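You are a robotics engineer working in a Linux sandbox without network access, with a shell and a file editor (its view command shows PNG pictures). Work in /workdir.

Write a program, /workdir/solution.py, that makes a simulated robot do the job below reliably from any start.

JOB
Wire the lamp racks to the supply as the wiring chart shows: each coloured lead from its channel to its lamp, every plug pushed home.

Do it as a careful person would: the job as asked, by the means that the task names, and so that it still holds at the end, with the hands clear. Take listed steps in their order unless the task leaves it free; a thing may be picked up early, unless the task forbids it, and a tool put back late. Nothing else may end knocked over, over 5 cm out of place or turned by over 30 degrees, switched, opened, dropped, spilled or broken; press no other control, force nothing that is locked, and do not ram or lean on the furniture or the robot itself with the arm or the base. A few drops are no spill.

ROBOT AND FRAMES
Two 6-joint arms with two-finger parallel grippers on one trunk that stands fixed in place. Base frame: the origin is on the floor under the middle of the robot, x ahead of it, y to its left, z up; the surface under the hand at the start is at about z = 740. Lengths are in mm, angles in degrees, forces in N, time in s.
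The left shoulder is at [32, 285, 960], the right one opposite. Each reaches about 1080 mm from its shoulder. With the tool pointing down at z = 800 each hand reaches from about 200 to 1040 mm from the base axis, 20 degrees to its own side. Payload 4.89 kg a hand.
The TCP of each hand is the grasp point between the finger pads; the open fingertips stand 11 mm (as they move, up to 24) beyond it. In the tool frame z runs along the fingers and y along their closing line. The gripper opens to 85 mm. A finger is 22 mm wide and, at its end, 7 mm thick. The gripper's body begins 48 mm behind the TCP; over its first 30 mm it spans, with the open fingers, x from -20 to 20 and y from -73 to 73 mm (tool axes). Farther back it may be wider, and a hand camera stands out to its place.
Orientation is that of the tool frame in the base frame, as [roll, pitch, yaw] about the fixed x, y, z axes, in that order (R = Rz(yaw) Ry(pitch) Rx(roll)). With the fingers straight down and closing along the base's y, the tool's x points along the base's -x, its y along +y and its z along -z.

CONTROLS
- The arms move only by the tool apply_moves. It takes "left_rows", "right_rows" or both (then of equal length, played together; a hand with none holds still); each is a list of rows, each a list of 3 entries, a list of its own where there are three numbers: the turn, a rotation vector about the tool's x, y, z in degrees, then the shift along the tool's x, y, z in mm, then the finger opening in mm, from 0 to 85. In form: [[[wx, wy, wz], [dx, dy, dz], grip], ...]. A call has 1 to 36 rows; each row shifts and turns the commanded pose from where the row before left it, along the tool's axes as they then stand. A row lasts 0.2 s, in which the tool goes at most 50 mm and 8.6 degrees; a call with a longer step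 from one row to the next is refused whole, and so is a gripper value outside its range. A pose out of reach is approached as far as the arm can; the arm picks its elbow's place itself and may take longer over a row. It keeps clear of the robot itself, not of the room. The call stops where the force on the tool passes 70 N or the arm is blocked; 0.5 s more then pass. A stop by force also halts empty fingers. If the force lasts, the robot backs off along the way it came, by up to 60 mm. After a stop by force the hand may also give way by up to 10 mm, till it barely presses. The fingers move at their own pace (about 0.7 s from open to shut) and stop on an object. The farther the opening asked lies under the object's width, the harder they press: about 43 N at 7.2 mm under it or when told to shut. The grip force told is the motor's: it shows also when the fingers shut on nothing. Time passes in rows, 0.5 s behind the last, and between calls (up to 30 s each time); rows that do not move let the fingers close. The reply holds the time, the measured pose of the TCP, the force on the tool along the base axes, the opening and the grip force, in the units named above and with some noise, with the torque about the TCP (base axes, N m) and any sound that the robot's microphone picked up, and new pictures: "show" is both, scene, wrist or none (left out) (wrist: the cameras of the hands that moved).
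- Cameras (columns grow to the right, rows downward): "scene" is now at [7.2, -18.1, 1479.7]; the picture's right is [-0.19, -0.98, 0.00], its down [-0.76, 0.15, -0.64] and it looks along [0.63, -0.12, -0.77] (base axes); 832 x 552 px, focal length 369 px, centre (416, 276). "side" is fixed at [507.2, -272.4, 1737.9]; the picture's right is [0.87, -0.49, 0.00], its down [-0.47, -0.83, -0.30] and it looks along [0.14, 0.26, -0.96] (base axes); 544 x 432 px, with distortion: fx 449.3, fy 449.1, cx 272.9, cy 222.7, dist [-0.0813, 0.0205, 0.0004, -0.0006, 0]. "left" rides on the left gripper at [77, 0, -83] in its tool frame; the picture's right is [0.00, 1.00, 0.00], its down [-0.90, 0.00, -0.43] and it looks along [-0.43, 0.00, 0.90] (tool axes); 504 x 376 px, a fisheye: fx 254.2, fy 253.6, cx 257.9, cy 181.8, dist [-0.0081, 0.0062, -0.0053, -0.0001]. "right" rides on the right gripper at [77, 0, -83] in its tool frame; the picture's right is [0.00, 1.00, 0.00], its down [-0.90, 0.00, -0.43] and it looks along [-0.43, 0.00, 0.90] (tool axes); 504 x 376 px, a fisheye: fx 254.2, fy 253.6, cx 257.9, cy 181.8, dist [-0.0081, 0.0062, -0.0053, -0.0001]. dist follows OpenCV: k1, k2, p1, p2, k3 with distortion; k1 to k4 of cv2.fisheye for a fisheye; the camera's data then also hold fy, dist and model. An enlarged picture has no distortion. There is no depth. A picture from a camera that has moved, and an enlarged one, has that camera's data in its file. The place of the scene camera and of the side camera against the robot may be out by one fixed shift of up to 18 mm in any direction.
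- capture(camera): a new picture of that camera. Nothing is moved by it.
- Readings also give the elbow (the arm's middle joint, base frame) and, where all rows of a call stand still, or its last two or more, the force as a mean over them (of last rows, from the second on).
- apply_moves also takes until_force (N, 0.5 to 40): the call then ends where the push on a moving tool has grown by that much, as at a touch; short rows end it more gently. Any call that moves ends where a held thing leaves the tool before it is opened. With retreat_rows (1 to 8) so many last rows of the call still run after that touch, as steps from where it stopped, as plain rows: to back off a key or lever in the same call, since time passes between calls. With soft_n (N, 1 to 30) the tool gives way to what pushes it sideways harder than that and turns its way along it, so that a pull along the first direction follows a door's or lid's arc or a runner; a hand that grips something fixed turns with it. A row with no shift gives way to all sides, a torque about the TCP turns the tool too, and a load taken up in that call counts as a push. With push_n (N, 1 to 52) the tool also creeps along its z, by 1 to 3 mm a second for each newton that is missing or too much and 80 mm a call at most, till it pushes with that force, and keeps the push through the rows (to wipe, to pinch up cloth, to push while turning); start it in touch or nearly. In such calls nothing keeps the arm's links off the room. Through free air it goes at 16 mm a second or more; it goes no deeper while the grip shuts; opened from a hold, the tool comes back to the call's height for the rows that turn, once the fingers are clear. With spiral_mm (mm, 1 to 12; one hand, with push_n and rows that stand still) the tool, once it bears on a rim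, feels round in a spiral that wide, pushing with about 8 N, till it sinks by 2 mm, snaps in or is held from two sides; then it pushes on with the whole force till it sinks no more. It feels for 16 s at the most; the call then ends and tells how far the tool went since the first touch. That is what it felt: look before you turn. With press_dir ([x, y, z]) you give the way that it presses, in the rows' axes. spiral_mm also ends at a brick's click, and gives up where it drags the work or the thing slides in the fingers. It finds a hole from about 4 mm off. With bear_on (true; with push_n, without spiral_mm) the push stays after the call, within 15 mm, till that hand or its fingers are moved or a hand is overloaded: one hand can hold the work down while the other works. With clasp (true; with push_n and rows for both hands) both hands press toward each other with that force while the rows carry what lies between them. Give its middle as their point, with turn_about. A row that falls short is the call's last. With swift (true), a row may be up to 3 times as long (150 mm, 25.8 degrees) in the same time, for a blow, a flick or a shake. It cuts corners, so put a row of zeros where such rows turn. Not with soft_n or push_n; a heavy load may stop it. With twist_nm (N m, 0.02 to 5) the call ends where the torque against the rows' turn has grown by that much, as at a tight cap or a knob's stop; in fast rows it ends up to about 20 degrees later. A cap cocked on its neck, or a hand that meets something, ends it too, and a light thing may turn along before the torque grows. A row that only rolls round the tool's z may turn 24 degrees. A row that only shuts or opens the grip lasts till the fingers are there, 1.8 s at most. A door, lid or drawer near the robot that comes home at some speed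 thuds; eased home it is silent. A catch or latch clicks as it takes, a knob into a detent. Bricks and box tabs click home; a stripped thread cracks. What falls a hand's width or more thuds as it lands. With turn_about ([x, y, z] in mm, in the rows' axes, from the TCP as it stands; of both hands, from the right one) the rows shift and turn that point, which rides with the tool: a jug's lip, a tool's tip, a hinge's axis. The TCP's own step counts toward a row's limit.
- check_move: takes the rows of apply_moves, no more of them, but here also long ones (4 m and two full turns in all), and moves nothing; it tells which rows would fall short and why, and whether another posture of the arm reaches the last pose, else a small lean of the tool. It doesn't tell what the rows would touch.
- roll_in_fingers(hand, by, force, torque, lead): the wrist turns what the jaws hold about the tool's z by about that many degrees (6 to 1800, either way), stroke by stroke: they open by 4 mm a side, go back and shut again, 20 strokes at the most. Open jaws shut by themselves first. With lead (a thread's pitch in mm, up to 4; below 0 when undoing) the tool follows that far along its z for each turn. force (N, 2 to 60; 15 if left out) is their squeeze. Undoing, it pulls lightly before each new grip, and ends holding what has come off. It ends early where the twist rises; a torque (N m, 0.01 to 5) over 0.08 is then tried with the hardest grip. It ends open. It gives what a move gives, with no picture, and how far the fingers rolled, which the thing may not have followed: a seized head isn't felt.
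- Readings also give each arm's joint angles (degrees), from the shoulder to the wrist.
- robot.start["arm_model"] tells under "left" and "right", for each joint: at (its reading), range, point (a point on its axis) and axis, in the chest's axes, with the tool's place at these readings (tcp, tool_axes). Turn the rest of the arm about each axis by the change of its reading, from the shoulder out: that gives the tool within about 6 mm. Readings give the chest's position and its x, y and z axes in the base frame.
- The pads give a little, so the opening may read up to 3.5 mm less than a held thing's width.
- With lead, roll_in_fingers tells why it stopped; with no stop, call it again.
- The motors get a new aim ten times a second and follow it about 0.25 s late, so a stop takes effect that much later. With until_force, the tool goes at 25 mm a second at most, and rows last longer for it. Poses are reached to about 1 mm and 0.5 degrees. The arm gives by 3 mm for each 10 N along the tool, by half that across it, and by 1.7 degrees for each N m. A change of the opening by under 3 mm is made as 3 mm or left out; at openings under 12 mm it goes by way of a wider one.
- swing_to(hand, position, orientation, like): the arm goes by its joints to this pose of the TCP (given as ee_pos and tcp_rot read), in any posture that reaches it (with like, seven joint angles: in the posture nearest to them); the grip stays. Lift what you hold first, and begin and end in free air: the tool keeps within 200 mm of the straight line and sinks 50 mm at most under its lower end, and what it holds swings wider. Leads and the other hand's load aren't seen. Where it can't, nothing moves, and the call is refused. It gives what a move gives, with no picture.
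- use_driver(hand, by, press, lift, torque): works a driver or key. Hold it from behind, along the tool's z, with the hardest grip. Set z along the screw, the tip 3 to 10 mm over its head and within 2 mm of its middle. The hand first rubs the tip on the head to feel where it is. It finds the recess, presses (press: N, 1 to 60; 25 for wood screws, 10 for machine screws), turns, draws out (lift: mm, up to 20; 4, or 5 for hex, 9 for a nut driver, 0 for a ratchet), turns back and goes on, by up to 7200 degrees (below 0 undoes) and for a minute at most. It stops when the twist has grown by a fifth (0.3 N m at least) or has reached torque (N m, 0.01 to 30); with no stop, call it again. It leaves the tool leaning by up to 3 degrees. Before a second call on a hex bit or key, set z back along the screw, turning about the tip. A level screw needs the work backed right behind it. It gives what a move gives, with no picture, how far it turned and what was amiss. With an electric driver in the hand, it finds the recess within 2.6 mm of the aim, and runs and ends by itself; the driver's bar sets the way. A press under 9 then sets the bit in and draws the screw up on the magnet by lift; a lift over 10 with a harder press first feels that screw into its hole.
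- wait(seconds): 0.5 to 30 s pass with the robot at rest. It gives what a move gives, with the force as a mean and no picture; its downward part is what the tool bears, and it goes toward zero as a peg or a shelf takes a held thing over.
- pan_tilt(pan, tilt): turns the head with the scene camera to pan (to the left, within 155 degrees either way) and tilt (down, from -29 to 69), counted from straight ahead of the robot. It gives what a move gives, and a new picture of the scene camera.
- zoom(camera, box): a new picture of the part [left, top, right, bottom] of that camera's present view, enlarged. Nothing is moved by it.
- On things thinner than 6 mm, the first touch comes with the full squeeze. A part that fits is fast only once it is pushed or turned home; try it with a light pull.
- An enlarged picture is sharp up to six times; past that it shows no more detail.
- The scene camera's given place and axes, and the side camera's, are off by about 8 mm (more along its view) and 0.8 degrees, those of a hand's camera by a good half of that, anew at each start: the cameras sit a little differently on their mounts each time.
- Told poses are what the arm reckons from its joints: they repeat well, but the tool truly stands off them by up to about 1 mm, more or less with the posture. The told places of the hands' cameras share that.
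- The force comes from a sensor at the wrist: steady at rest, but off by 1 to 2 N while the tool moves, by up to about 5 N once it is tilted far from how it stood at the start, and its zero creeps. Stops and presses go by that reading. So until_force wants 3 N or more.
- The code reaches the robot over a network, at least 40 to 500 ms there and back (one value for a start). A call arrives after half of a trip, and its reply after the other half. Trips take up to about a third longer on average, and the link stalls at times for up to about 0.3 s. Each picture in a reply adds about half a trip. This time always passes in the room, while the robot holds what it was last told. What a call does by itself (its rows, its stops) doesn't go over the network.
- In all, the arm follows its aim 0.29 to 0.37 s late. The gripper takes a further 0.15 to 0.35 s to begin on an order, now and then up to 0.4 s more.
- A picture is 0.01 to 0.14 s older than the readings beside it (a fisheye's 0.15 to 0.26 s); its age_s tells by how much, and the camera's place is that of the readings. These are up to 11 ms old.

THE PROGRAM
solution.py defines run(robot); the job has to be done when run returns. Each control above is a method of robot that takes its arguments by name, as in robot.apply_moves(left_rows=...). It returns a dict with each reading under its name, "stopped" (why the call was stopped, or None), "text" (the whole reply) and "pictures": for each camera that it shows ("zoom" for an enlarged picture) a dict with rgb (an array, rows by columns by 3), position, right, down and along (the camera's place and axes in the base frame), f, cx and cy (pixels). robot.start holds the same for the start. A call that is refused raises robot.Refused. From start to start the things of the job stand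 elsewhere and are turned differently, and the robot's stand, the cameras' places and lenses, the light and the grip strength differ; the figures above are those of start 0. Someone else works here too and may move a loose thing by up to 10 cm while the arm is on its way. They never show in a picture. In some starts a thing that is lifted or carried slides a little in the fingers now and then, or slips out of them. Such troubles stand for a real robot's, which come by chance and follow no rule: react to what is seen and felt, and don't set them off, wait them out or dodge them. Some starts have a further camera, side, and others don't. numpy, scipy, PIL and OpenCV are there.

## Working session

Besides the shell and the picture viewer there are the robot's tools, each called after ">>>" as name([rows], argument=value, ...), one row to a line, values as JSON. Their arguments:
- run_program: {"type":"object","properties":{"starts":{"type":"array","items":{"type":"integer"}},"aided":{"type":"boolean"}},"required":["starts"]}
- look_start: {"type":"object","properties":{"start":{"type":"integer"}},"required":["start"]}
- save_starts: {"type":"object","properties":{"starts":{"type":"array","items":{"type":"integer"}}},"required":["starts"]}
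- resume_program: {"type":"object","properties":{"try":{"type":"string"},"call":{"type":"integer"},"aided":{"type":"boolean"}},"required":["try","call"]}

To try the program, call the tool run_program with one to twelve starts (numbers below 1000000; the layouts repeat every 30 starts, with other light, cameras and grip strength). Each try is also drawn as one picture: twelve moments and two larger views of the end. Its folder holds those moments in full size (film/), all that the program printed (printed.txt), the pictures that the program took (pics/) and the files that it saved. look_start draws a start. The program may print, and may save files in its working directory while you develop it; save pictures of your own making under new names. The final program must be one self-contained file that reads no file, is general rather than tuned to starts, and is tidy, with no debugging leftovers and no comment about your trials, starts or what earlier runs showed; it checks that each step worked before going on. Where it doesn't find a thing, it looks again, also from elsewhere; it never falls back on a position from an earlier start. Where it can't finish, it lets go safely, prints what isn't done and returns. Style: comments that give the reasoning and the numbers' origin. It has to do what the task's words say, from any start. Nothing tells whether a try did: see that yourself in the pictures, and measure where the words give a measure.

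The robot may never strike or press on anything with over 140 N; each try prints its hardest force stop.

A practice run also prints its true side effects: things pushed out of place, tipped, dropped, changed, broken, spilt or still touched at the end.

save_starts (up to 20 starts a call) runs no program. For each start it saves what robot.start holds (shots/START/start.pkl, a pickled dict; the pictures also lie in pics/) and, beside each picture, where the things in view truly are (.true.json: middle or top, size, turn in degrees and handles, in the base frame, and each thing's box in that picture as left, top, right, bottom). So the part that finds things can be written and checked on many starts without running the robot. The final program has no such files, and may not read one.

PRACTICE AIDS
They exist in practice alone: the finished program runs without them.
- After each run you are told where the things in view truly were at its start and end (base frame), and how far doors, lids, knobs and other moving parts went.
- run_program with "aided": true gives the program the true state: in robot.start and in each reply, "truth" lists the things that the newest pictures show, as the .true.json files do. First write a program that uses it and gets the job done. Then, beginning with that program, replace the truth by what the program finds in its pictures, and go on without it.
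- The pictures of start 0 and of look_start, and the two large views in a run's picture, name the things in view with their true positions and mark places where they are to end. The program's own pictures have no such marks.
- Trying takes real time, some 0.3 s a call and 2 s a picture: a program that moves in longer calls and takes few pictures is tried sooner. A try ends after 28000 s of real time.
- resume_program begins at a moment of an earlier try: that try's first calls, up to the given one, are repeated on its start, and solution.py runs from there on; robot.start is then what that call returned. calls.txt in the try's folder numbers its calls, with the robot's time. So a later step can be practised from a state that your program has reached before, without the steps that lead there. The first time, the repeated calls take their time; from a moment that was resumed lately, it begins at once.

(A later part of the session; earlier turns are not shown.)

```bash
cd /workdir && cat src/c_leads.py src/d_hand.py
```

```text
# ------------------------------------------------------------ leads and plugs

def lead_shares(tint, step):
    """How much of each pixel is each lead (0 to 1), from its colour against the table's.

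    Against the table, red is about (1.4, 0.4, 0.4), yellow (1.6, 1.3, 0.4), blue
    (0.4, 0.7, 1.4), green (0.4, 0.95, 0.5), white 1.45 and black 0.4 all through.
    The hue, which a shadow leaves alone, tells the first four apart.
    """
    r, g, b = np.moveaxis(tint, -1, 0)
    u, v = r - (g + b) / 2, (g - b) * 0.866
    hue = np.degrees(np.arctan2(v, u))
    chroma = np.hypot(u, v) / (np.maximum(np.maximum(r, g), b) + 0.15)
    shares = {}
    for colour, middle, half, full in (("red", 0, 27, 0.5), ("yellow", 50, 25, 0.5),
                                       ("blue", -140, 40, 0.42), ("green", 130, 40, 0.32)):
        shares[colour] = (np.clip((chroma - 0.1) / (full - 0.1), 0, 1)
                          * (np.abs(wrap(hue - middle)) < half))
    grey = np.clip((0.22 - chroma) / 0.1, 0, 1)
    light = (r + g + b) / 3
    shares["white"] = np.clip((light - 1.08) / 0.2, 0, 1) * grey
    # A black plug's sheen reaches 0.7 and is as light as a shadow beside a plug;
    # only the sheen has dark on both sides.
    dark = np.float32(np.clip((0.63 - light) / 0.12, 0, 1) * grey)
    disc = cv2.getStructuringElement(cv2.MORPH_ELLIPSE, (int(10 / step) | 1,) * 2)
    shares["black"] = (cv2.morphologyEx(dark, cv2.MORPH_CLOSE, disc)
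                       * np.clip((0.82 - light) / 0.1, 0, 1) * grey)
    return {colour: np.float32(share) for colour, share in shares.items()}


class TableMap:
    """A bench-frame view laid out on the level of a lying plug's axis."""

    def __init__(self, view, x_range, y_range, step, plugged):
        self.view, self.step, self.plugged = view, step, plugged
        self.origin = np.array([x_range[0], y_range[0]], float)
        self.points = grid_of(np.arange(*x_range, step), np.arange(*y_range, step),
                              [BODY_R])[:, :, 0]
        pixels = view.project(self.points)
        x, y = self.points[..., 0], self.points[..., 1]
        self.seen = view.holds(pixels) & ((x < -3) | (np.abs(y) > BOX_END + 40))
        # A plug in its socket hides the table behind it and is no lying plug.
        x, y, _ = np.moveaxis(view.hit(pixels, 2, SOCKET_Z), -1, 0)
        hidden = np.zeros_like(self.seen)
        for socket in plugged:
            hidden |= (x > BOOT_END - BODY_HALF) & (np.abs(y - SOCKET_Y[socket]) < BODY_R + 2)
        hidden &= self.seen
        self.seen &= ~hidden
        self.inside = np.pad(np.ones(np.subtract(self.seen.shape, 2), np.float32), 1)
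        self.rgb = sample(view.rgb, pixels).astype(np.float32)
        self.shares = lead_shares(self.rgb / self.table_colour(), step)
        for share in self.shares.values():
            share *= self.seen
        self.taken = np.clip(sum(self.shares.values()) + hidden, 0, 1)

    def table_colour(self):
        """The bare table's colour at each cell: a median over 60 mm, which leads don't fill."""
        on_table = self.seen & (self.points[..., 0] > 30 - TABLE_DEPTH)
        usual = np.median(self.rgb[on_table if on_table.any() else slice(None)].reshape(-1, 3), 0)
        light = (self.rgb / np.maximum(usual, 1)).mean(2)
        light[~self.seen] = 1.0
        shape = light.shape[::-1]
        coarse = cv2.resize(light, None, fx=self.step / 3, fy=self.step / 3,
                            interpolation=cv2.INTER_AREA)
        coarse = cv2.medianBlur(np.uint8(np.clip(coarse * 128, 80, 160)), 21)
        return np.maximum(usual, 1) * cv2.resize(np.float32(coarse), shape)[..., None] / 128

    def at(self, layer, points):
        cells = (np.asarray(points)[..., :2] - self.origin) / self.step
        return sample(np.asarray(layer, np.float32), cells[..., ::-1])

    def in_the_way(self, plug, point, yaw, opening):
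        """The areas (square mm) of other things under and between fingers that come down here."""
        half = opening / 2
        local = corners(np.arange(-FINGER_HALF - 1, FINGER_HALF + 1.1),
                        np.arange(-half - FINGER_THICK - 1, half + FINGER_THICK + 1.1), 0)
        points = point + local @ turn_z(yaw).T
        other = sum(self.at(self.shares[colour], points)
                    # A plug's pin and sheen pass for white, its shade for black.
                    * (~plug.covers(points) if colour in ("white", "black") else 1)
                    for colour in COLOURS if colour != plug.colour)
        own = self.at(self.shares[plug.colour], points)
        under = np.abs(local[:, 1]) > half - 1
        return float(np.sum((other + own)[under] > 0.6)), float(np.sum(other[~under] > 0.6))

    def all_but(self, plug):
        """What lies on the table beside this plug and the near part of its cord."""
        others = self.taken * ~plug.covers(self.points)
        for point, _ in self.trace_cord(plug):
            row, column = (point[:2] - self.origin) / self.step
            cv2.circle(others, (int(column), int(row)), int(5 / self.step), 0, -1)
        return others

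    def find_plugs(self, colour):
        """The lying plugs of this colour, the best match first."""
        own = self.shares[colour]
        covered = own + 0.6 * np.clip(self.taken - own, 0, 1)
        size = int(9 / self.step) | 1
        solid = cv2.blur(own, (size, size))
        plugs = []
        for _ in range(12):
            cell = np.unravel_index(np.argmax(solid), solid.shape)
            if solid[cell] < 0.55:
                break
            point = self.points[cell]
            solid[np.linalg.norm(self.points - point, axis=-1) < 10] = 0
            plug = self.match_plug(colour, own, covered, point, 0.0, (9, 3.0), (180, 12))
            plug = self.match_plug(colour, own, covered, plug.point, plug.yaw, (3, 0.75), (10, 2))
            if plug.score > 0.6:
                plugs.append(plug)
        distinct = []
        for plug in sorted(plugs, key=lambda p: -p.score):
            if all(np.linalg.norm(plug.point - other.point) > 12.5
                   and not other.covers(plug.point) for other in distinct):
                distinct.append(plug)
        return distinct

    def match_plug(self, colour, own, covered, point, yaw, shifts, turns):
        """Search around a guess for the outline: body and tail filled, bare round about."""
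        spread = np.arange(-shifts[0], shifts[0] + 0.01, shifts[1])
        places = point + corners(spread, spread, 0)
        yaws = yaw + np.arange(-turns[0], turns[0] + 0.01, turns[1])

        def mean_of(layer, x, y):
            outline = np.array([corners(x, y, 0) @ turn_z(a).T for a in yaws])
            return self.at(layer, places[:, None, None] + outline).mean(-1)

        score = (0.3 * mean_of(own, np.linspace(-12, 12, 7), [-5, 0, 5])
                 + 0.45 * mean_of(covered, np.linspace(-12.5, 12.5, 7), [-5.2, 5.2])
                 + 0.25 * mean_of(covered, [-17, -20, -23, -27, -31, -35], 0)
                 - 0.5 * mean_of(own, np.linspace(-12, 12, 5), [-9, 9])
                 - 0.2 * mean_of(own, [18, 21, 28], [-4.5, 0, 4.5])
                 - 0.2 * mean_of(own, [-18, -22], [-6, 6]))
        i, j = np.unravel_index(np.argmax(score), score.shape)
        return Plug(colour, places[i], wrap(yaws[j]), 0.0, float(score[i, j]))

    def trace_cord(self, plug, length=170):
        """Points 5 mm apart along the plug's cord, each with its heading toward the plug."""
        own = self.shares[plug.colour]
        covered = own + 0.4 * np.clip(self.taken - own, 0, 1)
        point, yaw, path = plug.along(BOOT_END), plug.yaw, []
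        bends = np.arange(-16, 17, 2.0)
        while 5 * len(path) < length:
            ways = np.array([heading(yaw + bend) for bend in bends])
            probes = point - np.array([4, 8, 12, 16])[:, None, None] * ways
            fit = self.at(covered, probes).mean(0) - 0.004 * np.abs(bends)
            if fit.max() < 0.35 or self.at(self.inside, point[None])[0] < 0.5:
                break
            yaw += bends[np.argmax(fit)]
            point = point - 5 * heading(yaw)
            path.append((point, yaw))
        return path


class Plug:
    """A plug's pose: its body's middle, its heading and how far its pin points up."""

    def __init__(self, colour, point, yaw, pitch=0.0, score=0.0):
        self.colour, self.point = colour, np.array(point, float)
        self.yaw, self.pitch, self.score = float(yaw), float(pitch), score

    @property
    def axis(self):
        pitch = np.radians(self.pitch)
        return heading(self.yaw) * np.cos(pitch) + UP * np.sin(pitch)

    def along(self, distance):
        return self.point + np.multiply.outer(distance, self.axis)

    def slid(self, distance):
        return Plug(self.colour, self.along(distance), self.yaw, self.pitch)

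    def covers(self, points):
        local = np.abs((points - self.point) @ turn_z(self.yaw))
        return (local[..., 0] < PIN_TIP + 2) & (local[..., 1] < BODY_R + 1.5)

    def outline(self, eye):
        """Points on the edge of body and boot as seen from `eye`, and the ways outward."""
        axis, sight = self.axis, eye - self.point
        side = unit(np.cross(axis, sight))
        near = np.cross(side, axis)
        points, outward = [], []
        for sign in (-1, 1):
            for s in np.linspace(-12, 12, 9):
                points.append(self.along(s) + sign * BODY_R * side + 0.4 * near)
            for share in np.linspace(0.45, 0.9, 4):
                s = -BODY_HALF + share * (BOOT_END + BODY_HALF)
                points.append(self.along(s) + sign * np.interp(share, (0, 1), BOOT_R) * side)
            outward += [sign * side] * 13
        # Of each end's rim, one half stands against the background. The rims
        # are rounded by about half a millimetre.
        for end, angles in ((1, (-55, -40, -25, -10, 10, 25, 40, 55)), (-1, (-68, -58, 58, 68))):
            half = near if end * ((eye - self.along(end * BODY_HALF)) @ axis) < 0 else -near
            for angle in np.radians(angles):
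                spoke = np.cos(angle) * half + np.sin(angle) * side
                points.append(self.along(end * (BODY_HALF - 0.2)) + (BODY_R - 0.2) * spoke)
                outward.append(end * axis + np.sin(angle) * side * 0.5)
        return np.array(points), np.array(outward)


# The mix of red, green and blue that is high on each lead and low on whatever
# is grey behind it. It is linear, so that a blurred edge stays in its place.
CONTRAST = {"red": (1, -0.5, -0.5), "yellow": (0.5, 0.5, -1), "blue": (-1, 0, 1),
            "green": (-0.7, 1.2, -0.5), "white": (0.3, 0.3, 0.3), "black": (-0.6, -0.6, -0.6)}


def fit_plug(views, guess, doubt, reaches=(4.0, 2.5, 1.2, 0.7), about=0.0):
    """Fit a plug's outline to the edges in these views.

    `doubt` is how far the point `about` along its axis (x, y, z), its yaw and its pitch
    may be off the guess. The result's score is the share of the outline that met an edge.
    """
    layers = [cv2.GaussianBlur(view.rgb.astype(np.float32) @ np.float32(CONTRAST[guess.colour]),
                               (0, 0), 1.0) for view in views]
    pose = start = np.r_[guess.along(about), guess.yaw, guess.pitch]

    def plug_at(p):
        return Plug(guess.colour, p[:3], p[3], p[4]).slid(-about)

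    for reach in reaches:
        edges = []
        for view, layer in zip(views, layers):
            points, outward = plug_at(pose).outline(view.position)
            pixels = view.project(points)
            normals = unit(view.project(points + 0.1 * outward) - pixels)
            scale = view.focal[0] / ((pose[:3] - view.position) @ view.axes[:, 2])
            offsets = np.arange(-reach, reach + 0.01, 0.05)
            lines = pixels[:, None] + normals[:, None] * offsets[:, None] * scale
            half = normals[:, None] * max(1.2, 0.15 * scale)
            drop = sample(layer, lines - half) - sample(layer, lines + half)
            best = np.argmax(drop * (1 - 0.5 * (offsets / reach) ** 2), axis=1)
            strength = drop[np.arange(len(best)), best]
            # Under 4 grey levels a step is only the camera's grain.
            weight = np.clip((strength - 4) / 8, 0, 1) * view.holds(pixels, 3)
            edges.append((view, lines[np.arange(len(best)), best], normals / scale, weight))

        def misses(p):
            return [((view.project(plug_at(p).outline(view.position)[0]) - found) * normals).sum(1)
                    for view, found, normals, _ in edges]

        weights = np.concatenate([edge[3] for edge in edges])
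        trust = weights
        for _ in range(4):
            miss = np.concatenate(misses(pose))
            slopes = np.array([np.concatenate(misses(pose + 0.05 * e)) - miss
                               for e in np.eye(5)]).T / 0.05
            # An edge counts as good to 0.3 mm; those far off the rest belong to other things.
            system = np.vstack([slopes * trust[:, None] / 0.3, np.diag(1 / np.array(doubt))])
            wanted = np.r_[-miss * trust / 0.3, (start - pose) / doubt]
            change = np.linalg.lstsq(system, wanted, rcond=None)[0]
            pose, miss = pose + change, miss + slopes @ change
            trust = weights / np.sqrt(1 + (miss / (0.2 * reach)) ** 4)
    plug = plug_at(pose)
    plug.score = float(np.mean((np.abs(miss) < 0.4) & (weights > 0.3)))
    return plug


def best_fit(view, guesses, doubt, about=0.0):
    """The fit from the first guess, unless that from a later one is clearly better."""
    best = None
    for guess in guesses:
        plug = fit_plug([view], guess, doubt, (2.5, 1.2, 0.7), about)
        if best is None or plug.score > best.score + 0.08:
            best = plug
    return best


def find_plug(view, guess, doubt):
    """Fit a plug that may have slid by up to 12 mm along its axis."""
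    return best_fit(view, [guess.slid(by) for by in (0, -4, 4, -8, 8, -12, 12)], doubt)


def find_socketed(view, colour, socket):
    """Fit a plug whose pin is in this socket. Part way in, it droops and skews."""
    poses = [(1.5, 0, 0), (4, 0, 0)] + [(6, yaw, pitch) for pitch in (3, 14) for yaw in (0, -9, 9)]
    guesses = [Plug(colour, socket_point(socket), yaw, pitch).slid(-BODY_HALF - out)
               for out, yaw, pitch in poses]
    return best_fit(view, guesses, (3, 0.7, 0.7, 4, 4), BODY_HALF + 4)


def gap_of(view, plug):
    """How far a socketed plug stands off the front.

    It is read at the shoulder, which shows against the table. At the other end,
    white merges with the ring, and black with the shade in the gap.
    """
    layer = view.rgb.astype(np.float32) @ np.float32(CONTRAST[plug.colour])
    side = unit(np.cross(UP, plug.axis))
    rim = np.array([y * side - np.sqrt(BODY_R ** 2 - y ** 2) * UP for y in (-5.7, -5.2, 5.2, 5.7)])
    slides = np.arange(-3, 3.01, 0.05)
    # The shoulder is rounded, so that its edge shows 0.6 mm ahead of its end.
    inner, outer = (sample(layer, view.project(plug.along(slides + edge)[:, None] + rim))
                    for edge in 0.6 - BODY_HALF + np.array([0.7, -0.7]))
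    drop = (inner - outer).mean(1)
    return -plug.along(BODY_HALF + slides[np.argmax(drop)] * (drop.max() > 20))[0]


class Held:
    """A plug between the fingers: its middle in the tool frame, and the lean that levels it."""

    def __init__(self, plug, position, axes, centred=True):
        self.colour = plug.colour
        self.point = (plug.point - position) @ axes
        if centred:
            self.point[1] = 0.0
        self.lean = yaw_and_lean(axes)[1] - plug.pitch

    def seen_at(self, position, axes):
        yaw, lean = yaw_and_lean(axes)
        return Plug(self.colour, position + axes @ self.point, yaw, lean - self.lean)

    def pose_for(self, tip):
        """The tool's pose that puts the pin's tip here, square to the front.

        With under 8 degrees of lean the knuckles would reach the front before the plug is home.
        """
        axes = tool_axes(0, np.clip(self.lean, 8, 35))
        return tip - self.seen_at(np.zeros(3), axes).along(PIN_TIP), axes


# ------------------------------------------------------------------ the hands

CRUISE_Z = 140.0           # TCP height at which the fingertips clear the boxes
FREE_Z = 240.0             # and at which no plugged-in cord (390 long) can reach them
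TOW_FORCE = 7.0            # a free lead pulls with under 2 N; a plug comes out at over 10
ARM_REACH = 890.0          # from the shoulder's axis, fingers down; the elbow is straight at 905
STILL = [[0.0, 0.0, 0.0], [0.0, 0.0, 0.0]]


def tip_drop(lean):
    """How far the fingertips' lowest corner lies under the TCP."""
    lean = np.radians(lean)
    return FINGER_TIP * np.cos(lean) + FINGER_HALF * abs(np.sin(lean))


def gripper_points(opening):
    """Points on the gripper's edges in the tool frame, from its pictures and data."""
    half = opening / 2
    levels = ((FINGER_TIP, 11, half + FINGER_THICK), (12, 11, half + 14), (0, 11, half + 14),
              (-12, 19.5, half + 15), (-22, 19.5, half + 32), (-35, 20, half + 44),
              (-48, 20, 73), (-65, 25, 73), (-80, 40, 73))
    camera = corners([55, 100], [-25, 0, 25], [-60, -100])
    return np.vstack([camera] + [corners([-x, 0, x], np.linspace(-y, y, 13), z)
                                 for z, x, y in levels])


class Hand:
    """One arm with its camera. Poses are in the bench frame as this arm reckons it."""

    def __init__(self, robot, name):
        self.robot, self.name = robot, name
        self.side = 1 if name == "left" else -1
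        self.origin, self.frame = np.zeros(3), np.eye(3)
        self.reply = robot.start
        self.aim = self.told()                 # the commanded pose, in the base frame
        self.heard_pop = False                 # a plug has come out of its socket
        self.order = 85.0                      # the commanded opening
        self.mount = self.camera = View(robot.start["pictures"][name]).seen_from(*self.aim)
        self.shoulder = np.array(robot.start["arm_model"][name]["point"][0], float)

    def told(self):
        turn = Rotation.from_euler("xyz", self.reply[self.name + "_tcp_rot"], degrees=True)
        return np.array(self.reply[self.name + "_ee_pos"], float), turn.as_matrix()

    def in_bench(self, position, axes):
        return (position - self.origin) @ self.frame, self.frame.T @ axes

    def pose(self):
        return self.in_bench(*self.told())

    def force(self):
        return np.array(self.reply[self.name + "_force"]) @ self.frame

    def opening(self):
        return self.reply[self.name + "_opening"]

    def squeeze(self):
        return self.reply[self.name + "_gripper_force"]

    def holds_plug(self):
        return abs(self.opening() - 2 * BODY_R) < 1.5

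    def heard(self, sound):
        return any("heard" in line and sound in line for line in self.reply["text"].splitlines())

    def from_shoulder(self, point):
        return (point - (self.shoulder - self.origin) @ self.frame) * [1, 1, 0]

    def overreach(self, point):
        return np.linalg.norm(self.from_shoulder(point)) - ARM_REACH

    def rows_to(self, position, axes, step):
        """Even rows from the commanded pose to this one (base frame)."""
        start, start_axes = self.aim
        turn = Rotation.from_matrix(start_axes.T @ axes).as_rotvec(degrees=True)
        count = int(np.clip(np.ceil(np.linalg.norm(position - start) / step), 1, 33))
        count = max(count, int(np.ceil(np.linalg.norm(turn) / 8)))
        rows = []
        for i in range(count):
            now = start_axes @ Rotation.from_rotvec(turn * i / count, degrees=True).as_matrix()
            rows.append([(turn / count).tolist(), ((position - start) @ now / count).tolist(),
                         self.order])
        return rows

    def move(self, position=None, axes=None, opening=None, step=45.0, rest=0, **options):
        """Go straight to a pose and rest there for some rows; False if it was stopped."""
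        aim = self.in_bench(*self.aim)
        position = self.origin + self.frame @ (aim[0] if position is None else position)
        axes = self.frame @ (aim[1] if axes is None else axes)
        if opening is not None:
            self.order = float(opening)
        rows = self.rows_to(position, axes, step) + [STILL + [self.order]] * rest
        self.reply = self.robot.apply_moves(**{self.name + "_rows": rows}, **options)
        self.heard_pop |= self.heard("pop")
        # A stop, a load or the end of the arm's reach leaves the aim where the tool is.
        told = self.told()
        askew = Rotation.from_matrix(told[1].T @ axes).magnitude() > np.radians(1)
        astray = np.linalg.norm(told[0] - position) > 2 or askew
        self.aim = told if self.reply["stopped"] or astray else (position, axes)
        dev_move(self, position, astray, options)  # dev
        return not self.reply["stopped"]

    def shift(self, by, **options):
        return self.move(self.in_bench(*self.aim)[0] + by, **options)

    def feel(self, position, axes=None, **options):
        """Move among the cords: slowly, and only till one of them holds the hand back."""
        return self.move(position, axes, step=5, until_force=TOW_FORCE, **options)

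    def set_opening(self, opening):
        self.move(opening=opening, rest=2)
        return self.opening()

    def touch_down(self, position, axes):
        """Go down till the fingers touch; returns how far over `position` that was."""
        if self.move(position + 7 * UP, axes, step=5, until_force=5):
            self.move(position - 4 * UP, axes, step=0.8, until_force=3)
        return self.pose()[0][2] - position[2]

    def rise(self):
        """Up and out of the cords.

        A cord that lies round the fingers clings to their rubber and draws tight. So
        the way leads toward the fronts, where it is slack, and gives in to every pull.
        """
        for _ in range(10):
            if self.move([-70, self.pose()[0][1], FREE_Z], step=5, until_force=5):
                return
            position = self.pose()[0]
            pull = unit(self.force() * [1, 1, 0] + 0.5 * AHEAD)
            goal = position + 15 * pull
            goal[0] = min(goal[0], max(position[0], -60))
            self.feel(goal)

    def look_down(self, over, height, yaw, points):
        """Bring the camera over a point and look at these. So tilted, it sees past the fingers."""
        axes = tool_axes(yaw, -8)
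        position = np.r_[(over - axes @ self.camera.position)[:2], height]
        # The tilt costs 35 mm of reach. What is out of reach is seen a little from the side.
        position -= max(self.overreach(position) + 35, 0) * unit(self.from_shoulder(position))
        self.move(position, axes, 85, rest=2)
        return self.look(points)

    def park(self):
        """Out to the side, where it is clear of the other arm and of the head camera's view."""
        place = np.array([430.0, 520.0 * self.side, 1020.0])
        if np.linalg.norm(self.told()[0] - place) > 20:
            self.move(*self.in_bench(place, tool_axes(0, 0)), step=50, rest=1)

    def look(self, points):
        """An enlarged view of these points. The hand must have rested: pictures lag."""
        position, axes = self.pose()
        eye = position + axes @ self.camera.position, axes @ self.camera.axes
        box = View(self.camera.picture, *eye).box(points)
        view = View(self.robot.zoom(camera=self.name, box=box)["pictures"]["zoom"], *eye)
        dev_view(self, view)  # dev
        return view

    def calibrate(self):
        """Fit the bench frame and the camera's true mount to rings seen from several sides."""
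        self.camera, sightings = self.mount, []
        # Tilts and turns part the mount's error from the bench's. The later poses
        # are only used if the first four did not show enough.
        poses = [(-70, 150, 140, 0, 20), (-70, 190, 125, -35, 15), (-70, 70, 125, 35, 15),
                 (-110, 170, 260, 0, -10), (-90, 60, 170, 0, 10), (-90, 240, 170, 0, 10),
                 (-80, 120, 150, -20, 15), (-80, 180, 150, 20, 15)]
        for number, (x, y, z, yaw, lean) in enumerate(poses, 1):
            self.move([x, y * self.side, z], tool_axes(yaw * self.side, lean), 85, rest=2)
            view = self.look(corners([-25, 25], y * self.side + np.array([-0.9, 0.9]) * z,
                                     SOCKET_Z))
            pixels = find_rings(view)
            # The head camera may be out by more than a socket's pitch. So the first
            # sighting must span the gap between two boxes, which tells the sockets apart.
            rings = name_rings(view.hit(pixels, 2, SOCKET_Z), 1.5, 18 if sightings else 70)
            anchored = sightings or len(rings) > 2 and len({n.isdigit() for n in rings}) == 2
            if rings and anchored:
                sightings.append((self.told(), view, {n: pixels[i] for n, i in rings.items()}))
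                miss = self.adjust(sightings)
                # Rightly named rings fit to 0.15 mm, misnamed ones to no better than 1.
                if number >= 4 and len(sightings) >= 3 and miss < 0.35:
                    return True
        return False

    def adjust(self, sightings):
        """Bundle adjustment; returns the rings' root mean square miss in mm."""
        mount = self.mount
        yaw = np.degrees(np.arctan2(self.frame[1, 0], self.frame[0, 0]))

        def camera(p):
            return View(mount.picture, mount.position + p[:3],
                        Rotation.from_rotvec(p[3:6], degrees=True).as_matrix() @ mount.axes)

        def misses(p):
            eye, all_misses = camera(p), []
            for (position, axes), view, rings in sightings:
                seen = View(view.picture, position + axes @ eye.position, axes @ eye.axes)
                points = p[6:9] + np.array([socket_point(n) for n in rings]) @ turn_z(p[9]).T
                scale = ((points - seen.position) @ seen.axes[:, 2]) / seen.focal[0]
                all_misses.append((seen.project(points) - list(rings.values())) * scale[:, None])
            return np.concatenate(all_misses).ravel()

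        def weighted(p):
            # Rings are good to 0.3 mm; the mount's doubts are those given with the robot.
            return np.r_[misses(p) / 0.3, p[:3] / [3, 3, 5], p[3:6] / 0.5, (p[8] - TABLE_Z) / 0.5]

        p = least_squares(weighted, np.r_[np.zeros(6), self.origin, yaw], loss="soft_l1").x
        self.camera, self.origin, self.frame = camera(p), p[6:9], turn_z(p[9])
        dev("adjust", self.name, [len(s[2]) for s in sightings], p, np.sqrt(np.mean(misses(p) ** 2)))  # dev
        return float(np.sqrt(np.mean(misses(p) ** 2)))
```

```bash
cd /workdir && cat src/e_grips.py src/f_job.py
```

```text
# ------------------------------------------------------------ planning a grip

PLUG_OPENING, CORD_OPENING, SOCKET_OPENING = 20.0, 15.0, 24.0
WRIST_TURN = 125.0         # the last joint has 175 either way, and the shoulder uses up to 45

# Holds on a plug's body: (lean, the pads' middle behind the body's middle, cost). 12 degrees
# of lean keep the knuckles off the front when the plug is home. More lean, or a hold farther
# back, gets the fingers behind the plugs in the sockets, but leaves less body between the pads.
HOLDS = ((12, 4, 0), (22, 4, 10), (12, 10, 12), (22, 9, 25), (12, 15, 30))


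class Grip:
    """A way to take hold: the fingers come down `run_in` ahead of `point`, then slide to it."""

    def __init__(self, point, yaw, lean, opening, run_in=0.0):
        self.point, self.yaw, self.lean = point, yaw, lean
        self.opening, self.run_in = opening, run_in
        self.axes = tool_axes(yaw, lean)
        depth = (tip_drop(lean) - point[2]) / np.cos(np.radians(lean))
        self.position = point - depth * self.axes[:, 2]      # the fingertips touch the table
        self.slide = run_in * heading(yaw)
        self.cost = 0.0                        # in square mm of things under the fingers
        self.bycatch = 0.0                     # the area of other leads between the jaws

    def is_clear(self, plugged):
        """Whether the gripper keeps 3 mm off the boxes and off the plugs in their sockets."""
        body = self.position + gripper_points(self.opening) @ self.axes.T
        for points, lowest in ((body + self.slide, 0), (body, SOCKET_Z - BODY_R - 2)):
            x, y, z = points.T
            if np.any((x > -3) & (np.abs(y) < BOX_END + 3) & (z < BOX_TOP)):
                return False
            level = (x > BOOT_END - BODY_HALF - 3) & (z > lowest) & (z < SOCKET_Z + BODY_R + 2)
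            if any(np.any(level & (np.abs(y - SOCKET_Y[s]) < BODY_R + 3)) for s in plugged):
                return False
        return abs(self.yaw) < WRIST_TURN


def plug_grips(table, plug):
    """The ways to take a plug by its body, the best first.

    Where things lie close beside it, the fingers come down farther along and plough them aside.
    """
    grips = []
    for lean, behind, cost in HOLDS:
        point = plug.along(-behind)
        crowding = sum(table.in_the_way(plug, point, plug.yaw, PLUG_OPENING))
        for run_in in (0, -15, -25, -35, -45, 15, 25, 35):
            grip = Grip(point, plug.yaw, lean, PLUG_OPENING, run_in)
            if grip.is_clear(table.plugged):
                landing = sum(table.in_the_way(plug, point + grip.slide, plug.yaw, PLUG_OPENING))
                grip.cost = cost + landing + 0.1 * crowding + 0.4 * abs(run_in)
                grips.append(grip)
    return sorted(grips, key=lambda grip: grip.cost)


def cord_grips(table, plug):
    """The ways to take a lead by its boot or cord, the best first."""
    grips = []
    spots = [(plug.along(BOOT_END), plug.yaw)] + table.trace_cord(plug)[1::2]
    for number, (point, yaw) in enumerate(spots):
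        yaw = (yaw + 90) % 180 - 90
        # Near the fronts the wide gripper only fits if it is turned and leans toward them.
        for skew, lean, room in product((0, np.clip(-yaw, -30, 30)), (0, 22), (0, 12)):
            opening = CORD_OPENING + room + 2 * FINGER_HALF * abs(np.tan(np.radians(skew)))
            grip = Grip(np.r_[point[:2], CORD_R], yaw + skew, lean, opening)
            if grip.is_clear(table.plugged) and point[0] > 30 - TABLE_DEPTH:
                under, grip.bycatch = table.in_the_way(plug, point, grip.yaw, opening)
                grip.cost = under + 0.3 * (grip.bycatch + abs(skew) + lean + room) + 4 * number
                grips.append(grip)
    return sorted(grips, key=lambda grip: grip.cost)


def tows(table, plug, grip, inward):
    """(cost, shift, turn) of the short moves by the cord that may free a plug for a grip.

    `inward` points to the lead's other end if that is plugged in, and is zero if not.
    """
    others = table.all_but(plug)
    turn = -np.sign(plug.yaw) * 45 * (abs(plug.yaw) > 70)
    fingers = corners(np.arange(-14, 15, 2), np.arange(-19, 20, 2), 0)
    plans = [(1000, -40 * AHEAD, 0)]
    for way, length in product(range(0, 360, 20), (30, 50, 70)):
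        shift = length * heading(way)
        end = Grip(grip.point + shift, grip.yaw + turn, grip.lean, CORD_OPENING)
        if not end.is_clear(table.plugged) or end.point[0] < 50 - TABLE_DEPTH:
            continue
        # The cord's spring takes back about a third of the way.
        point = grip.point + 0.65 * shift + turn_z(turn) @ (plug.point - grip.point)
        swept = grip.point + np.linspace(0, 1, 8)[:, None, None] * shift + 0.6 * fingers
        cost = (300 * table.at(others, point + fingers @ turn_z(plug.yaw + turn).T).mean()
                + 150 * table.at(others, swept).mean() + 0.3 * length
                # A cord pulls its plug better than it pushes it, and resists a tighter bend.
                + 0.3 * shift @ plug.axis + max(shift @ inward, 0)
                # A plugged-in cord that is caught as well only gives sideways.
                + (grip.bycatch > 25) * abs(shift @ heading(grip.yaw))
                # 85 mm from the fronts the gripper fits in any direction.
                + 2 * max(point[0] + 85, 0) + 2 * max(abs(point[1]) - BOX_END, 0))
        plans.append((cost, shift, turn))
    return plans


# -------------------------------------------------------------------- the job

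PATIENCE = 16              # tries in a row that may bring no further plug in
ARCH_DEPTH = 175.0         # how far from the fronts a plugged-in lead comes to lie

# Where a hand's camera looks for loose plugs: x, y to the hand's own side, the TCP's height.
# The first place shows the hand's whole half; the others see round what hides a plug.
VIEWPOINTS = ((-168, 170, 260), (-130, 300, 200), (-130, 30, 200), (-110, 170, 200),
              (-240, 260, 220), (-240, 60, 220), (-168, -100, 260))


class Job:
    def __init__(self, robot):
        self.robot = robot
        self.hands = [Hand(robot, "left"), Hand(robot, "right")]
        self.chart = {}                        # colour: (channel, lamp)
        self.plugged = {}                      # socket: colour, for each pin in a socket
        self.home = set()                      # the sockets whose plugs were last seen home
        self.presses = Counter()               # socket: how often a check found its plug out
        self.tries = []                        # (colour, place) of each try at a loose plug
        self.missed = set()                    # the colours whose last grip came to nothing
        self.chance = np.random.default_rng(0)

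    def make_way(self, hand=None):
        for other in self.hands:
            if other is not hand:
                other.park()

    # ---- finding the bench

    def enlarge(self, scene, points):
        return View(self.robot.zoom(camera="scene", box=scene.box(points))["pictures"]["zoom"])

    def find_bench(self, pan, tilt, spread):
        """Find the row of sockets with the head camera and read the chart over it."""
        self.make_way()
        scene = View(self.robot.pan_tilt(pan=pan, tilt=tilt)["pictures"]["scene"])
        level = TABLE_Z + SOCKET_Z
        points = np.zeros((0, 3))
        # All that the arms reach, in two halves so that the rings come out large enough.
        for half in ((-480 - spread, 60), (-60, 480 + spread)):
            area = corners([600 - spread, 980 + spread], half, level) @ turn_z(pan).T
            view = self.enlarge(scene, area)
            points = np.vstack([points, view.hit(find_rings(view), 2, level)])
        rings = name_rings(points, 4)
        # No shifted copy of the pattern matches more than 7 of its 12 sockets.
        if len(rings) < 8:
            return False
        step, middle = np.polyfit([SOCKET_Y[n] for n in rings], points[list(rings.values()), :2], 1)
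        origin, frame = np.r_[middle, TABLE_Z], turn_z(np.degrees(np.arctan2(-step[0], step[1])))
        area = chart_plane(*np.meshgrid([-230.0, 230.0], [40.0, 400.0])).reshape(-1, 3)
        view = self.enlarge(scene, origin + area @ frame.T)
        self.chart = read_chart(view.seen_from(origin, frame))
        # The row's known length corrects the camera's error in height.
        eye, scale = scene.position[:2], np.hypot(*step)
        for hand in self.hands:
            hand.origin, hand.frame = np.r_[eye + (middle - eye) / scale, TABLE_Z], frame
        return bool(self.chart)

    def calibrate(self, hand):
        self.make_way(hand)
        return hand.calibrate()

    def get_bearings(self):
        return any(self.find_bench(*gaze) and all(self.calibrate(hand) for hand in self.hands)
                   for gaze in ((0, 44, 0), (0, 38, 120), (-15, 44, 60), (15, 44, 60), (0, 50, 30)))

    # ---- choosing a plug

    def open_sockets(self, colour):
        """This lead's sockets that are still empty, from left to right."""
        return sorted((s for s in self.chart[colour] if s not in self.plugged),
                      key=lambda s: -SOCKET_Y[s])

    def colours_of(self, hand):
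        """The unfinished leads that go to the rack on this hand's side."""
        return [colour for colour, (_, lamp) in self.chart.items()
                if SOCKET_Y[lamp] * hand.side > 0 and self.open_sockets(colour)]

    def tries_at(self, plug):
        return sum(colour == plug.colour and np.linalg.norm(place - plug.point) < 20
                   for colour, place in self.tries)

    def survey(self, hand, viewpoint):
        x, y, height = np.multiply(viewpoint, [1, hand.side, 1])
        self.make_way(hand)
        area = corners([20 - TABLE_DEPTH, 10], [y - height, y + height], 0)
        view = hand.look_down(np.array([x, y, 0]), height, 0, area)
        dev_tag("over")  # dev
        return TableMap(view, (15 - TABLE_DEPTH, 0), (y - 300, y + 300), 1.0, self.plugged)

    def tangle(self, order, loose):
        """The cost of the hooks to be expected if the leads are plugged in in this order.

        A plug that lies inside an arch and goes to a socket outside it drags the arch
        along by its cord. That matters most where the span leaves the arch no slack.
        """
        cost = 0
        for number, colour in enumerate(order):
            low, high = sorted(SOCKET_Y[socket] for socket in self.chart[colour])
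            hooks = sum(plug.colour in order[number + 1:] and plug.point[0] > -ARCH_DEPTH
                        and low < plug.point[1] < high and not low < SOCKET_Y[socket] < high
                        for plug, socket in loose)
            cost += hooks * (100 + 4 * max(high - low - 150, 0))
        return cost

    def options(self, hand, table, least):
        """(cost, hand, plug, socket) for each loose plug of this hand's leads."""
        colours, loose = self.colours_of(hand), []
        for colour in colours:
            sockets = self.open_sockets(colour)
            plugs = sorted((p for p in table.find_plugs(colour) if p.score > least),
                           key=lambda p: 0.05 * self.tries_at(p) - p.score)[:len(sockets)]
            # Left plug to left socket, so that the lead doesn't cross itself.
            loose += zip(sorted(plugs, key=lambda p: -p.point[1]), sockets)
        for plug, socket in loose:
            grips, sockets = plug_grips(table, plug), self.open_sockets(plug.colour)
            cost = 4 * min(grips[0].cost if grips else np.inf, 100) + 150 * self.tries_at(plug)
            # Leads near the fronts go first, before others are plugged in over them.
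            cost -= max(other.point[0] for other, _ in loose if other.colour == plug.colour)
            if len(sockets) == 1:
                cost -= 700
            else:
                # A lead is a springy U, and its other plug trails behind. Drawn away
                # from that plug, the U opens and leaves it lying within reach.
                outward = 1 if socket == sockets[0] else -1
                cost += 2 * np.clip(70 - outward * (SOCKET_Y[socket] - plug.point[1]), 0, 100)
                cost += min(self.tangle(order, loose) for order in permutations(colours)
                            if order[0] == plug.colour)
            dev("  option", plug.colour, socket, plug.point[:2], round(plug.yaw), plug.score, (round(grips[0].cost), grips[0].lean, grips[0].run_in) if grips else None, round(cost))  # dev
            yield cost, hand, plug, socket

    def choose(self):
        """The (hand, plug, socket) to go on with, or None if no loose plug shows anywhere."""
        hands = [hand for hand in self.hands if self.colours_of(hand)]
        hands.sort(key=lambda hand: min(len(self.open_sockets(c)) for c in self.colours_of(hand)))
        options = []
        for number, viewpoint in enumerate(VIEWPOINTS):
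            for hand in hands:
                table = self.survey(hand, viewpoint)
                options += self.options(hand, table, 0.65 if number else 0.75)
                # Only the second plug of a lead costs less than nothing.
                if any(cost < 0 for cost, *_ in options):
                    break
            # A plug that has stood up to many tries may be a false one: look further.
            if any(self.tries_at(plug) < 4 + 3 * number for _, _, plug, _ in options):
                break
        if not options:
            return None
        _, hand, plug, socket = min(options, key=lambda option: option[0])
        if hand.overreach(plug.point) > 0:
            way = plug.point, socket_point(socket)
            hand = min(self.hands, key=lambda hand: max(map(hand.overreach, way)))
        return hand, plug, socket

    # ---- taking hold

    def examine(self, hand, plug, wide):
        """Look straight down on a plug and its cord: the table there, and the plug or None."""
        span = ([-200, 50], [-110, 110]) if wide else ([-125, 50], [-65, 65])
        area = plug.point + corners(*span, 0) @ turn_z(plug.yaw).T
        view = hand.look_down(plug.along(-50 if wide else -35), CRUISE_Z + 30 * wide,
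                              np.clip(plug.yaw, -100, 100), area)
        table = TableMap(view, *zip(area.min(0)[:2], area.max(0)[:2]), 0.5, self.plugged)
        # Which end is the pin is decided here, by fitting the plug both ways round.
        fits = [fit_plug([view], Plug(p.colour, p.point, wrap(p.yaw + turn)),
                         (2, 2, 0.3, 4, 0.5), (1.5, 0.8))
                for p in table.find_plugs(plug.colour) for turn in (0, 180)
                if np.linalg.norm(p.point - plug.point) < 20]
        found = max((p for p in fits if p.score > 0.5), default=None,
                    key=lambda p: p.score - 0.01 * np.linalg.norm(p.point - plug.point))
        dev_tag("close", plug=found)  # dev
        dev("close", *((found.point, found.yaw, [round(p.score, 2) for p in fits]) if found else ()))  # dev
        return table, found

    def reach(self, hand, grip):
< truncated lines 278-284 >
...nd.touch_down(landing, grip.axes)
        dev("touch", high, "lean", grip.lean, "run_in", grip.run_in, "cost", grip.cost)  # dev
        # The table is felt within 1.5 mm of its place; a cord under a finger adds 4.
        if high > 2.5:
            return False
        hand.move(landing + (high + 0.5) * UP, grip.axes, rest=0 if grip.run_in else 2)
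        return not grip.run_in or hand.shift(-grip.slide, step=4, rest=2, until_force=6)

    def pick(self, hand, table, plug, grip):
        """Take a plug by its body; returns it as it sits in the fingers, or None."""
        if not self.reach(hand, grip):
            return None
        view = hand.look(plug.point + corners([-35, 35], [-22, 22], 0) @ turn_z(plug.yaw).T)
        seen = fit_plug([table.view, view], plug, (2, 2, 2, 3, 5), (2.0, 1.2, 0.7))
        dev_tag("down", plug=seen)  # dev
        dev("down", seen.point, seen.yaw, seen.pitch, seen.score)  # dev
        if seen.score < 0.75:
            # The plug may have been shoved, and then only the new view counts.
            seen = find_plug(view, plug, (3, 3, 0.5, 8, 1))
            dev_tag("down", plug=seen)  # dev
            dev("down again", seen.point, seen.yaw, seen.pitch, seen.score)  # dev
            if seen.score < 0.5:
                return None
            along = heading(grip.yaw)
            hand.shift((seen.point - plug.point) @ along * along, step=3, until_force=6)
        opening = hand.set_opening(0)
        dev("grip", opening, hand.squeeze())  # dev
        # A cord caught beside the plug shows in the opening.
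        return Held(seen, *hand.pose()) if abs(opening - 2 * BODY_R) < 0.8 else None

    def withdraw(self, hand, grip):
        """Let go and leave; fingers that slid in under the sockets first slide out again."""
        hand.set_opening(grip.opening + 2)
        position = hand.pose()[0]
        if grip.run_in < 0 and position[2] < grip.position[2] + 5:
            hand.feel(np.r_[(grip.position + grip.slide)[:2], position[2] + 1])
        hand.rise()

    def tow(self, hand, grip, shift, turn, aside):
        """Move a plug that can't be taken where it lies by its cord."""
        dev("tow", grip.point, grip.yaw, grip.lean, grip.opening, grip.bycatch, "by", shift, turn, "aside", aside)  # dev
        if (self.reach(hand, grip) and hand.set_opening(0) > CORD_R - 0.5
                and not hand.feel(hand.pose()[0] + shift + 3 * UP, turn_z(turn) @ grip.axes)):
            # A plugged-in cord is caught as well. Between loosened fingers it slides
            # while the plug is swept aside, and then it springs back alone.
            hand.set_opening(hand.opening() + 4)
            hand.feel(hand.pose()[0] + aside)
            dev("forked")  # dev
        dev("towed", hand.opening())  # dev
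        self.withdraw(hand, grip)

    def carry(self, hand, held, grip, socket):
        """Bring the pin 10 mm before its hole; False if the lead snagged or the plug was lost."""
        before, axes = held.pose_for(socket_point(socket) - 10 * AHEAD)
        out = hand.pose()[0] + 2 * UP + (grip.slide if grip.run_in < 0 else 0)
        # The way leads over the plugged-in cords, and so far from the fronts
        # that a plug which slips out can be taken up again.
        high = before[2] + 28
        lift = [out] * (grip.run_in < 0) + [np.r_[min(out[0], -75), out[1], high]]
        if not all(hand.feel(position, grip.axes) for position in lift):
            return False
        hand.feel(np.r_[-80, before[1], high], axes)
        # A cord that has hooked another and draws tight here slackens again toward the fronts.
        return (abs(hand.pose()[0][1] - before[1]) < 22 and hand.feel(before, axes, rest=2)
                and hand.holds_plug())

    def put_down(self, hand):
        """Lay what the fingers hold on the table, away from the fronts, and let go."""
        if CORD_R < hand.opening() < 2 * BODY_R + 5:
            position, axes = hand.pose()
            hand.feel(np.r_[min(position[0], -100), position[1:]])
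            hand.touch_down(np.r_[hand.pose()[0][:2], FINGER_TIP + 6], axes)
        self.let_go(hand)

    def let_go(self, hand):
        hand.set_opening(PLUG_OPENING)
        hand.rise()

    def attempt(self, hand, plug, socket):
        """One try at one plug: into its socket if it can be gripped, else to a better place."""
        tries = self.tries_at(plug)
        self.tries.append((plug.colour, plug.point))

        def doubt():
            # What came to nothing here before is not just repeated.
            return 6 * tries * self.chance.normal()

        for wide in (False, True):
            table, found = self.examine(hand, plug, wide)
            # A plug that showed from the side may be covered from straight above.
            if found is None and not (table.at(table.taken, plug.along([-9, 0, 9])).min() > 0.5
                                      and (plug.score > 0.8 or tries)):
                continue
            target = found or plug
            grips, pulls = plug_grips(table, target), cord_grips(table, target)
            dev("grips", [(round(g.cost), g.lean, g.run_in) for g in grips[:4]], "tows", [round(g.cost) for g in pulls[:3]], "tries", tries)  # dev
            # 70 is a cord that lies right across under a finger.
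            if pulls and (not grips or grips[0].cost > max(70, pulls[0].cost)
                          or tries and plug.colour in self.missed):
                self.missed.discard(plug.colour)
                grip = min(pulls, key=lambda grip: grip.cost + doubt())
                mates = [SOCKET_Y[s] for s in self.chart[plug.colour] if s in self.plugged]
                inward = np.array([0, np.sign(mates[0] - plug.point[1]) if mates else 0, 0])
                plans = sorted(tows(table, target, grip, inward), key=lambda p: p[0] + doubt())
                aside = next((shift for _, shift, _ in plans
                              if abs(unit(shift) @ heading(grip.yaw)) < 0.3), plans[0][1])
                return self.tow(hand, grip, *plans[0][1:], 35 * unit(aside))
            if grips:
                self.missed.add(plug.colour)
                grip = min(grips, key=lambda grip: grip.cost + doubt())
                held = self.pick(hand, table, target, grip)
                if held is None:
                    return self.withdraw(hand, grip)
                if not self.carry(hand, held, grip, socket):
                    return self.put_down(hand)
                return self.plug_in(hand, held, socket)

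    # ---- plugging in

    def look_at_socket(self, hand, socket):
        return hand.look(socket_point(socket) + corners([-70, 5], [-20, 20], [0, 10]))

    def see_held(self, hand, held, socket):
        """The plug as it now sits in the fingers, and its hole, by the hand's camera."""
        guess = held.seen_at(*hand.pose())
        view = self.look_at_socket(hand, socket)
        plug = find_plug(view, guess, (2, 1, 1, 1, 3))
        hole, match = find_hole(view, socket_point(socket))
        dev_tag("before", plug=plug, guess=guess)  # dev
        dev("before", held.point, "moved", plug.point - guess.point, plug.yaw, plug.pitch, plug.score, "hole", hole - socket_point(socket), match)  # dev
        return (Held(plug, *hand.pose(), centred=False) if plug.score > 0.4 else held,
                hole if match > 0.6 else socket_point(socket))

    def plug_in(self, hand, held, socket):
        """Push a plug that is held before its socket home, or else lay it down again."""
        # The camera tells the hole's y well and its height less so; under the push the
        # hand sinks by about a millimetre.
        for lift in (0.5, 1.5, -0.7):
            held, hole = self.see_held(hand, held, socket)
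            hand.move(*held.pose_for([-3, hole[1], SOCKET_Z + lift]), step=3)
            position = hand.pose()[0]  # dev
            # A plug slides between the pads at 0.8 of their squeeze. The way is the gap,
            # the pin's length, 2 mm to spare and the arm's give of 0.3 mm a newton.
            force = float(np.clip(0.7 * hand.squeeze(), 12, 30))
            hand.shift((15 + 0.3 * force) * AHEAD, step=1.0, until_force=force)
            dev("pushed", force, hand.pose()[0] - position, hand.force(), hand.heard("snap"))  # dev
            if not hand.heard("snap"):
                hand.move(rest=2)
                held, _ = self.see_held(hand, held, socket)
                if not hand.holds_plug():
                    break
                dev("stalled", held.seen_at(*hand.pose()).along(PIN_TIP) - socket_point(socket))  # dev
                # A pin that has found its hole meets the spring 5 mm down.
                if held.seen_at(*hand.pose()).along(PIN_TIP)[0] < 2:
                    hand.move(*held.pose_for(socket_point(socket) - 10 * AHEAD), step=3, rest=2)
                    continue
                hand.move(opening=SOCKET_OPENING, rest=3)
                plug = find_socketed(self.look_at_socket(hand, socket), held.colour, socket)
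                dev_tag("press", plug=plug)  # dev
                self.press_home(hand, plug, socket)
            self.plugged[socket] = held.colour
            self.missed.discard(held.colour)
            return self.let_go(hand)
        self.put_down(hand)

    def press_home(self, hand, plug, socket):
        """Push a plug that is part way in by its shoulder, with the fingers shut on its boot.

        That takes any force, where the friction on its body may not do for a stiff socket.
        """
        dev("press", plug.along(PIN_TIP) - socket_point(socket), plug.yaw, plug.pitch, plug.score)  # dev
        if plug.score < 0.4:
            plug = Plug(plug.colour, socket_point(socket) - (BODY_HALF + 5) * AHEAD, 0)
        shoulder, axes = plug.along(-BODY_HALF), tool_axes(0, 5)
        position = shoulder - (FINGER_HALF + 3) * AHEAD - axes @ [0, 0, FINGER_TIP - 9]
        if hand.pose()[0][2] > BOX_TOP:
            hand.move(np.r_[position[:2], CRUISE_Z], axes, SOCKET_OPENING, rest=1)
        # Shut on the boot, the fingers read about 8. They lift the plug straight, then push.
        if (hand.feel(position, axes) and 5 < hand.set_opening(0) < 11
                and hand.shift((socket_point(socket) - shoulder) * [0, 1, 1] + 0.5 * UP, step=2)):
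            hand.shift(30 * AHEAD, step=1.0, until_force=40)
            dev("pressed", hand.pose()[0], hand.force(), hand.heard("snap"))  # dev

    def plug_in_anew(self, hand, plug, socket):
        """A plug that hangs by the tip of its pin falls at a touch of its cord: take its body."""
        axes = tool_axes(0, np.clip(12 + plug.pitch, 12, 25))
        position = plug.along(-4) - axes @ [0, 0, FINGER_TIP - 6]
        hand.move(np.r_[position[:2], CRUISE_Z], axes, SOCKET_OPENING + 2, rest=1)
        if hand.feel(position, axes):
            hand.set_opening(0)
        if not hand.holds_plug():
            return self.let_go(hand)
        held = Held(plug, *hand.pose())
        del self.plugged[socket]
        hand.feel(*held.pose_for(socket_point(socket) - 10 * AHEAD), rest=2)
        self.plug_in(hand, held, socket)

    # ---- checking

    def check(self, hand, view, socket):
        """Note a plug that is home or has fallen out; True if it stood out and was pressed."""
        # Against the ring in the same picture, the arm's own error of 1 mm drops out.
        view = view.seen_from(ring_offset(view, socket), np.eye(3))
        plug = find_socketed(view, self.plugged[socket], socket)
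        gap = gap_of(view, plug) if plug.score > 0.5 else np.inf
        dev("check", socket, gap, round(plug.yaw), round(plug.pitch), plug.score, "hole", find_hole(view, socket_point(socket))[1])  # dev
        # The gap is seen to 0.3 mm. A tug at the cord can draw a plug part way out without
        # a sound; a plug that its cord skews keeps up to 1 mm however it is pressed.
        if gap < (1.3 if self.presses[socket] else 0.7):
            self.home.add(socket)
        elif find_hole(view, socket_point(socket))[1] > 0.8:
            del self.plugged[socket]
        elif self.presses[socket] < 4:
            self.presses[socket] += 1
            if 3.5 < gap < np.inf:
                self.plug_in_anew(hand, plug, socket)
            else:
                self.press_home(hand, plug, socket)
                self.let_go(hand)
            return True
        return False

    def inspect(self):
        """Look at every plug in a socket, again and again till none has to be pressed."""
        pressed = True
        while pressed:
            self.home, pressed = set(), False
            for hand, group in zip(np.repeat(self.hands, 2), ("ABC", "123", "456", "DEF")):
                if self.plugged.keys() & set(group):
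                    self.make_way(hand)
                    middle = socket_point(group[1])
                    # Turned outward, the wrist stays nearer the shoulder and off the chart.
                    view = hand.look_down(middle - 65 * AHEAD, CRUISE_Z, 35 * hand.side,
                                          middle + corners([-50, 5], [-68, 68], 0))
                    dev_tag("check")  # dev
                    pressed |= any(self.check(hand, view, s) for s in group if s in self.plugged)
        for hand in self.hands:
            hand.heard_pop = False

    def wire(self):
        """Plug in what is loose till all is in and checked, or nothing comes of it any more."""
        most, fruitless = 0, 0
        while fruitless < PATIENCE:
            dev_state(self)  # dev
            if len(self.plugged) == len(SOCKET_Y) or any(hand.heard_pop for hand in self.hands):
                self.inspect()
                if len(self.plugged) == len(SOCKET_Y):
                    return
            choice = self.choose()
            if choice is None:
                fruitless += PATIENCE // 2     # one more round of looks, then give up
                continue
            dev("=====", choice[1].colour, choice[2])  # dev
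            self.make_way(choice[0])
            self.attempt(*choice)
            fruitless = 0 if len(self.plugged) > most else fruitless + 1
            most = max(most, len(self.plugged))
        self.inspect()

    def shortfalls(self):
        if not self.chart:
            return ["the sockets or the wiring chart could not be made out"]
        return [f"the {colour} lead is not {'home' if socket in self.plugged else 'plugged in'}"
                f" at {socket}" for colour, sockets in self.chart.items()
                for socket in sockets if socket not in self.home]


def run(robot):
    job = Job(robot)
    try:
        if job.get_bearings():
            job.wire()
    except robot.Refused as refusal:
        print("The robot refused a move:", refusal)
        for hand in job.hands:
            if hand.pose()[0][2] < CRUISE_Z - 10:
                job.put_down(hand)
    job.make_way()
    shortfalls = job.shortfalls()
    print("Not done: " + "; ".join(shortfalls) if shortfalls else "All twelve plugs are home.")
```

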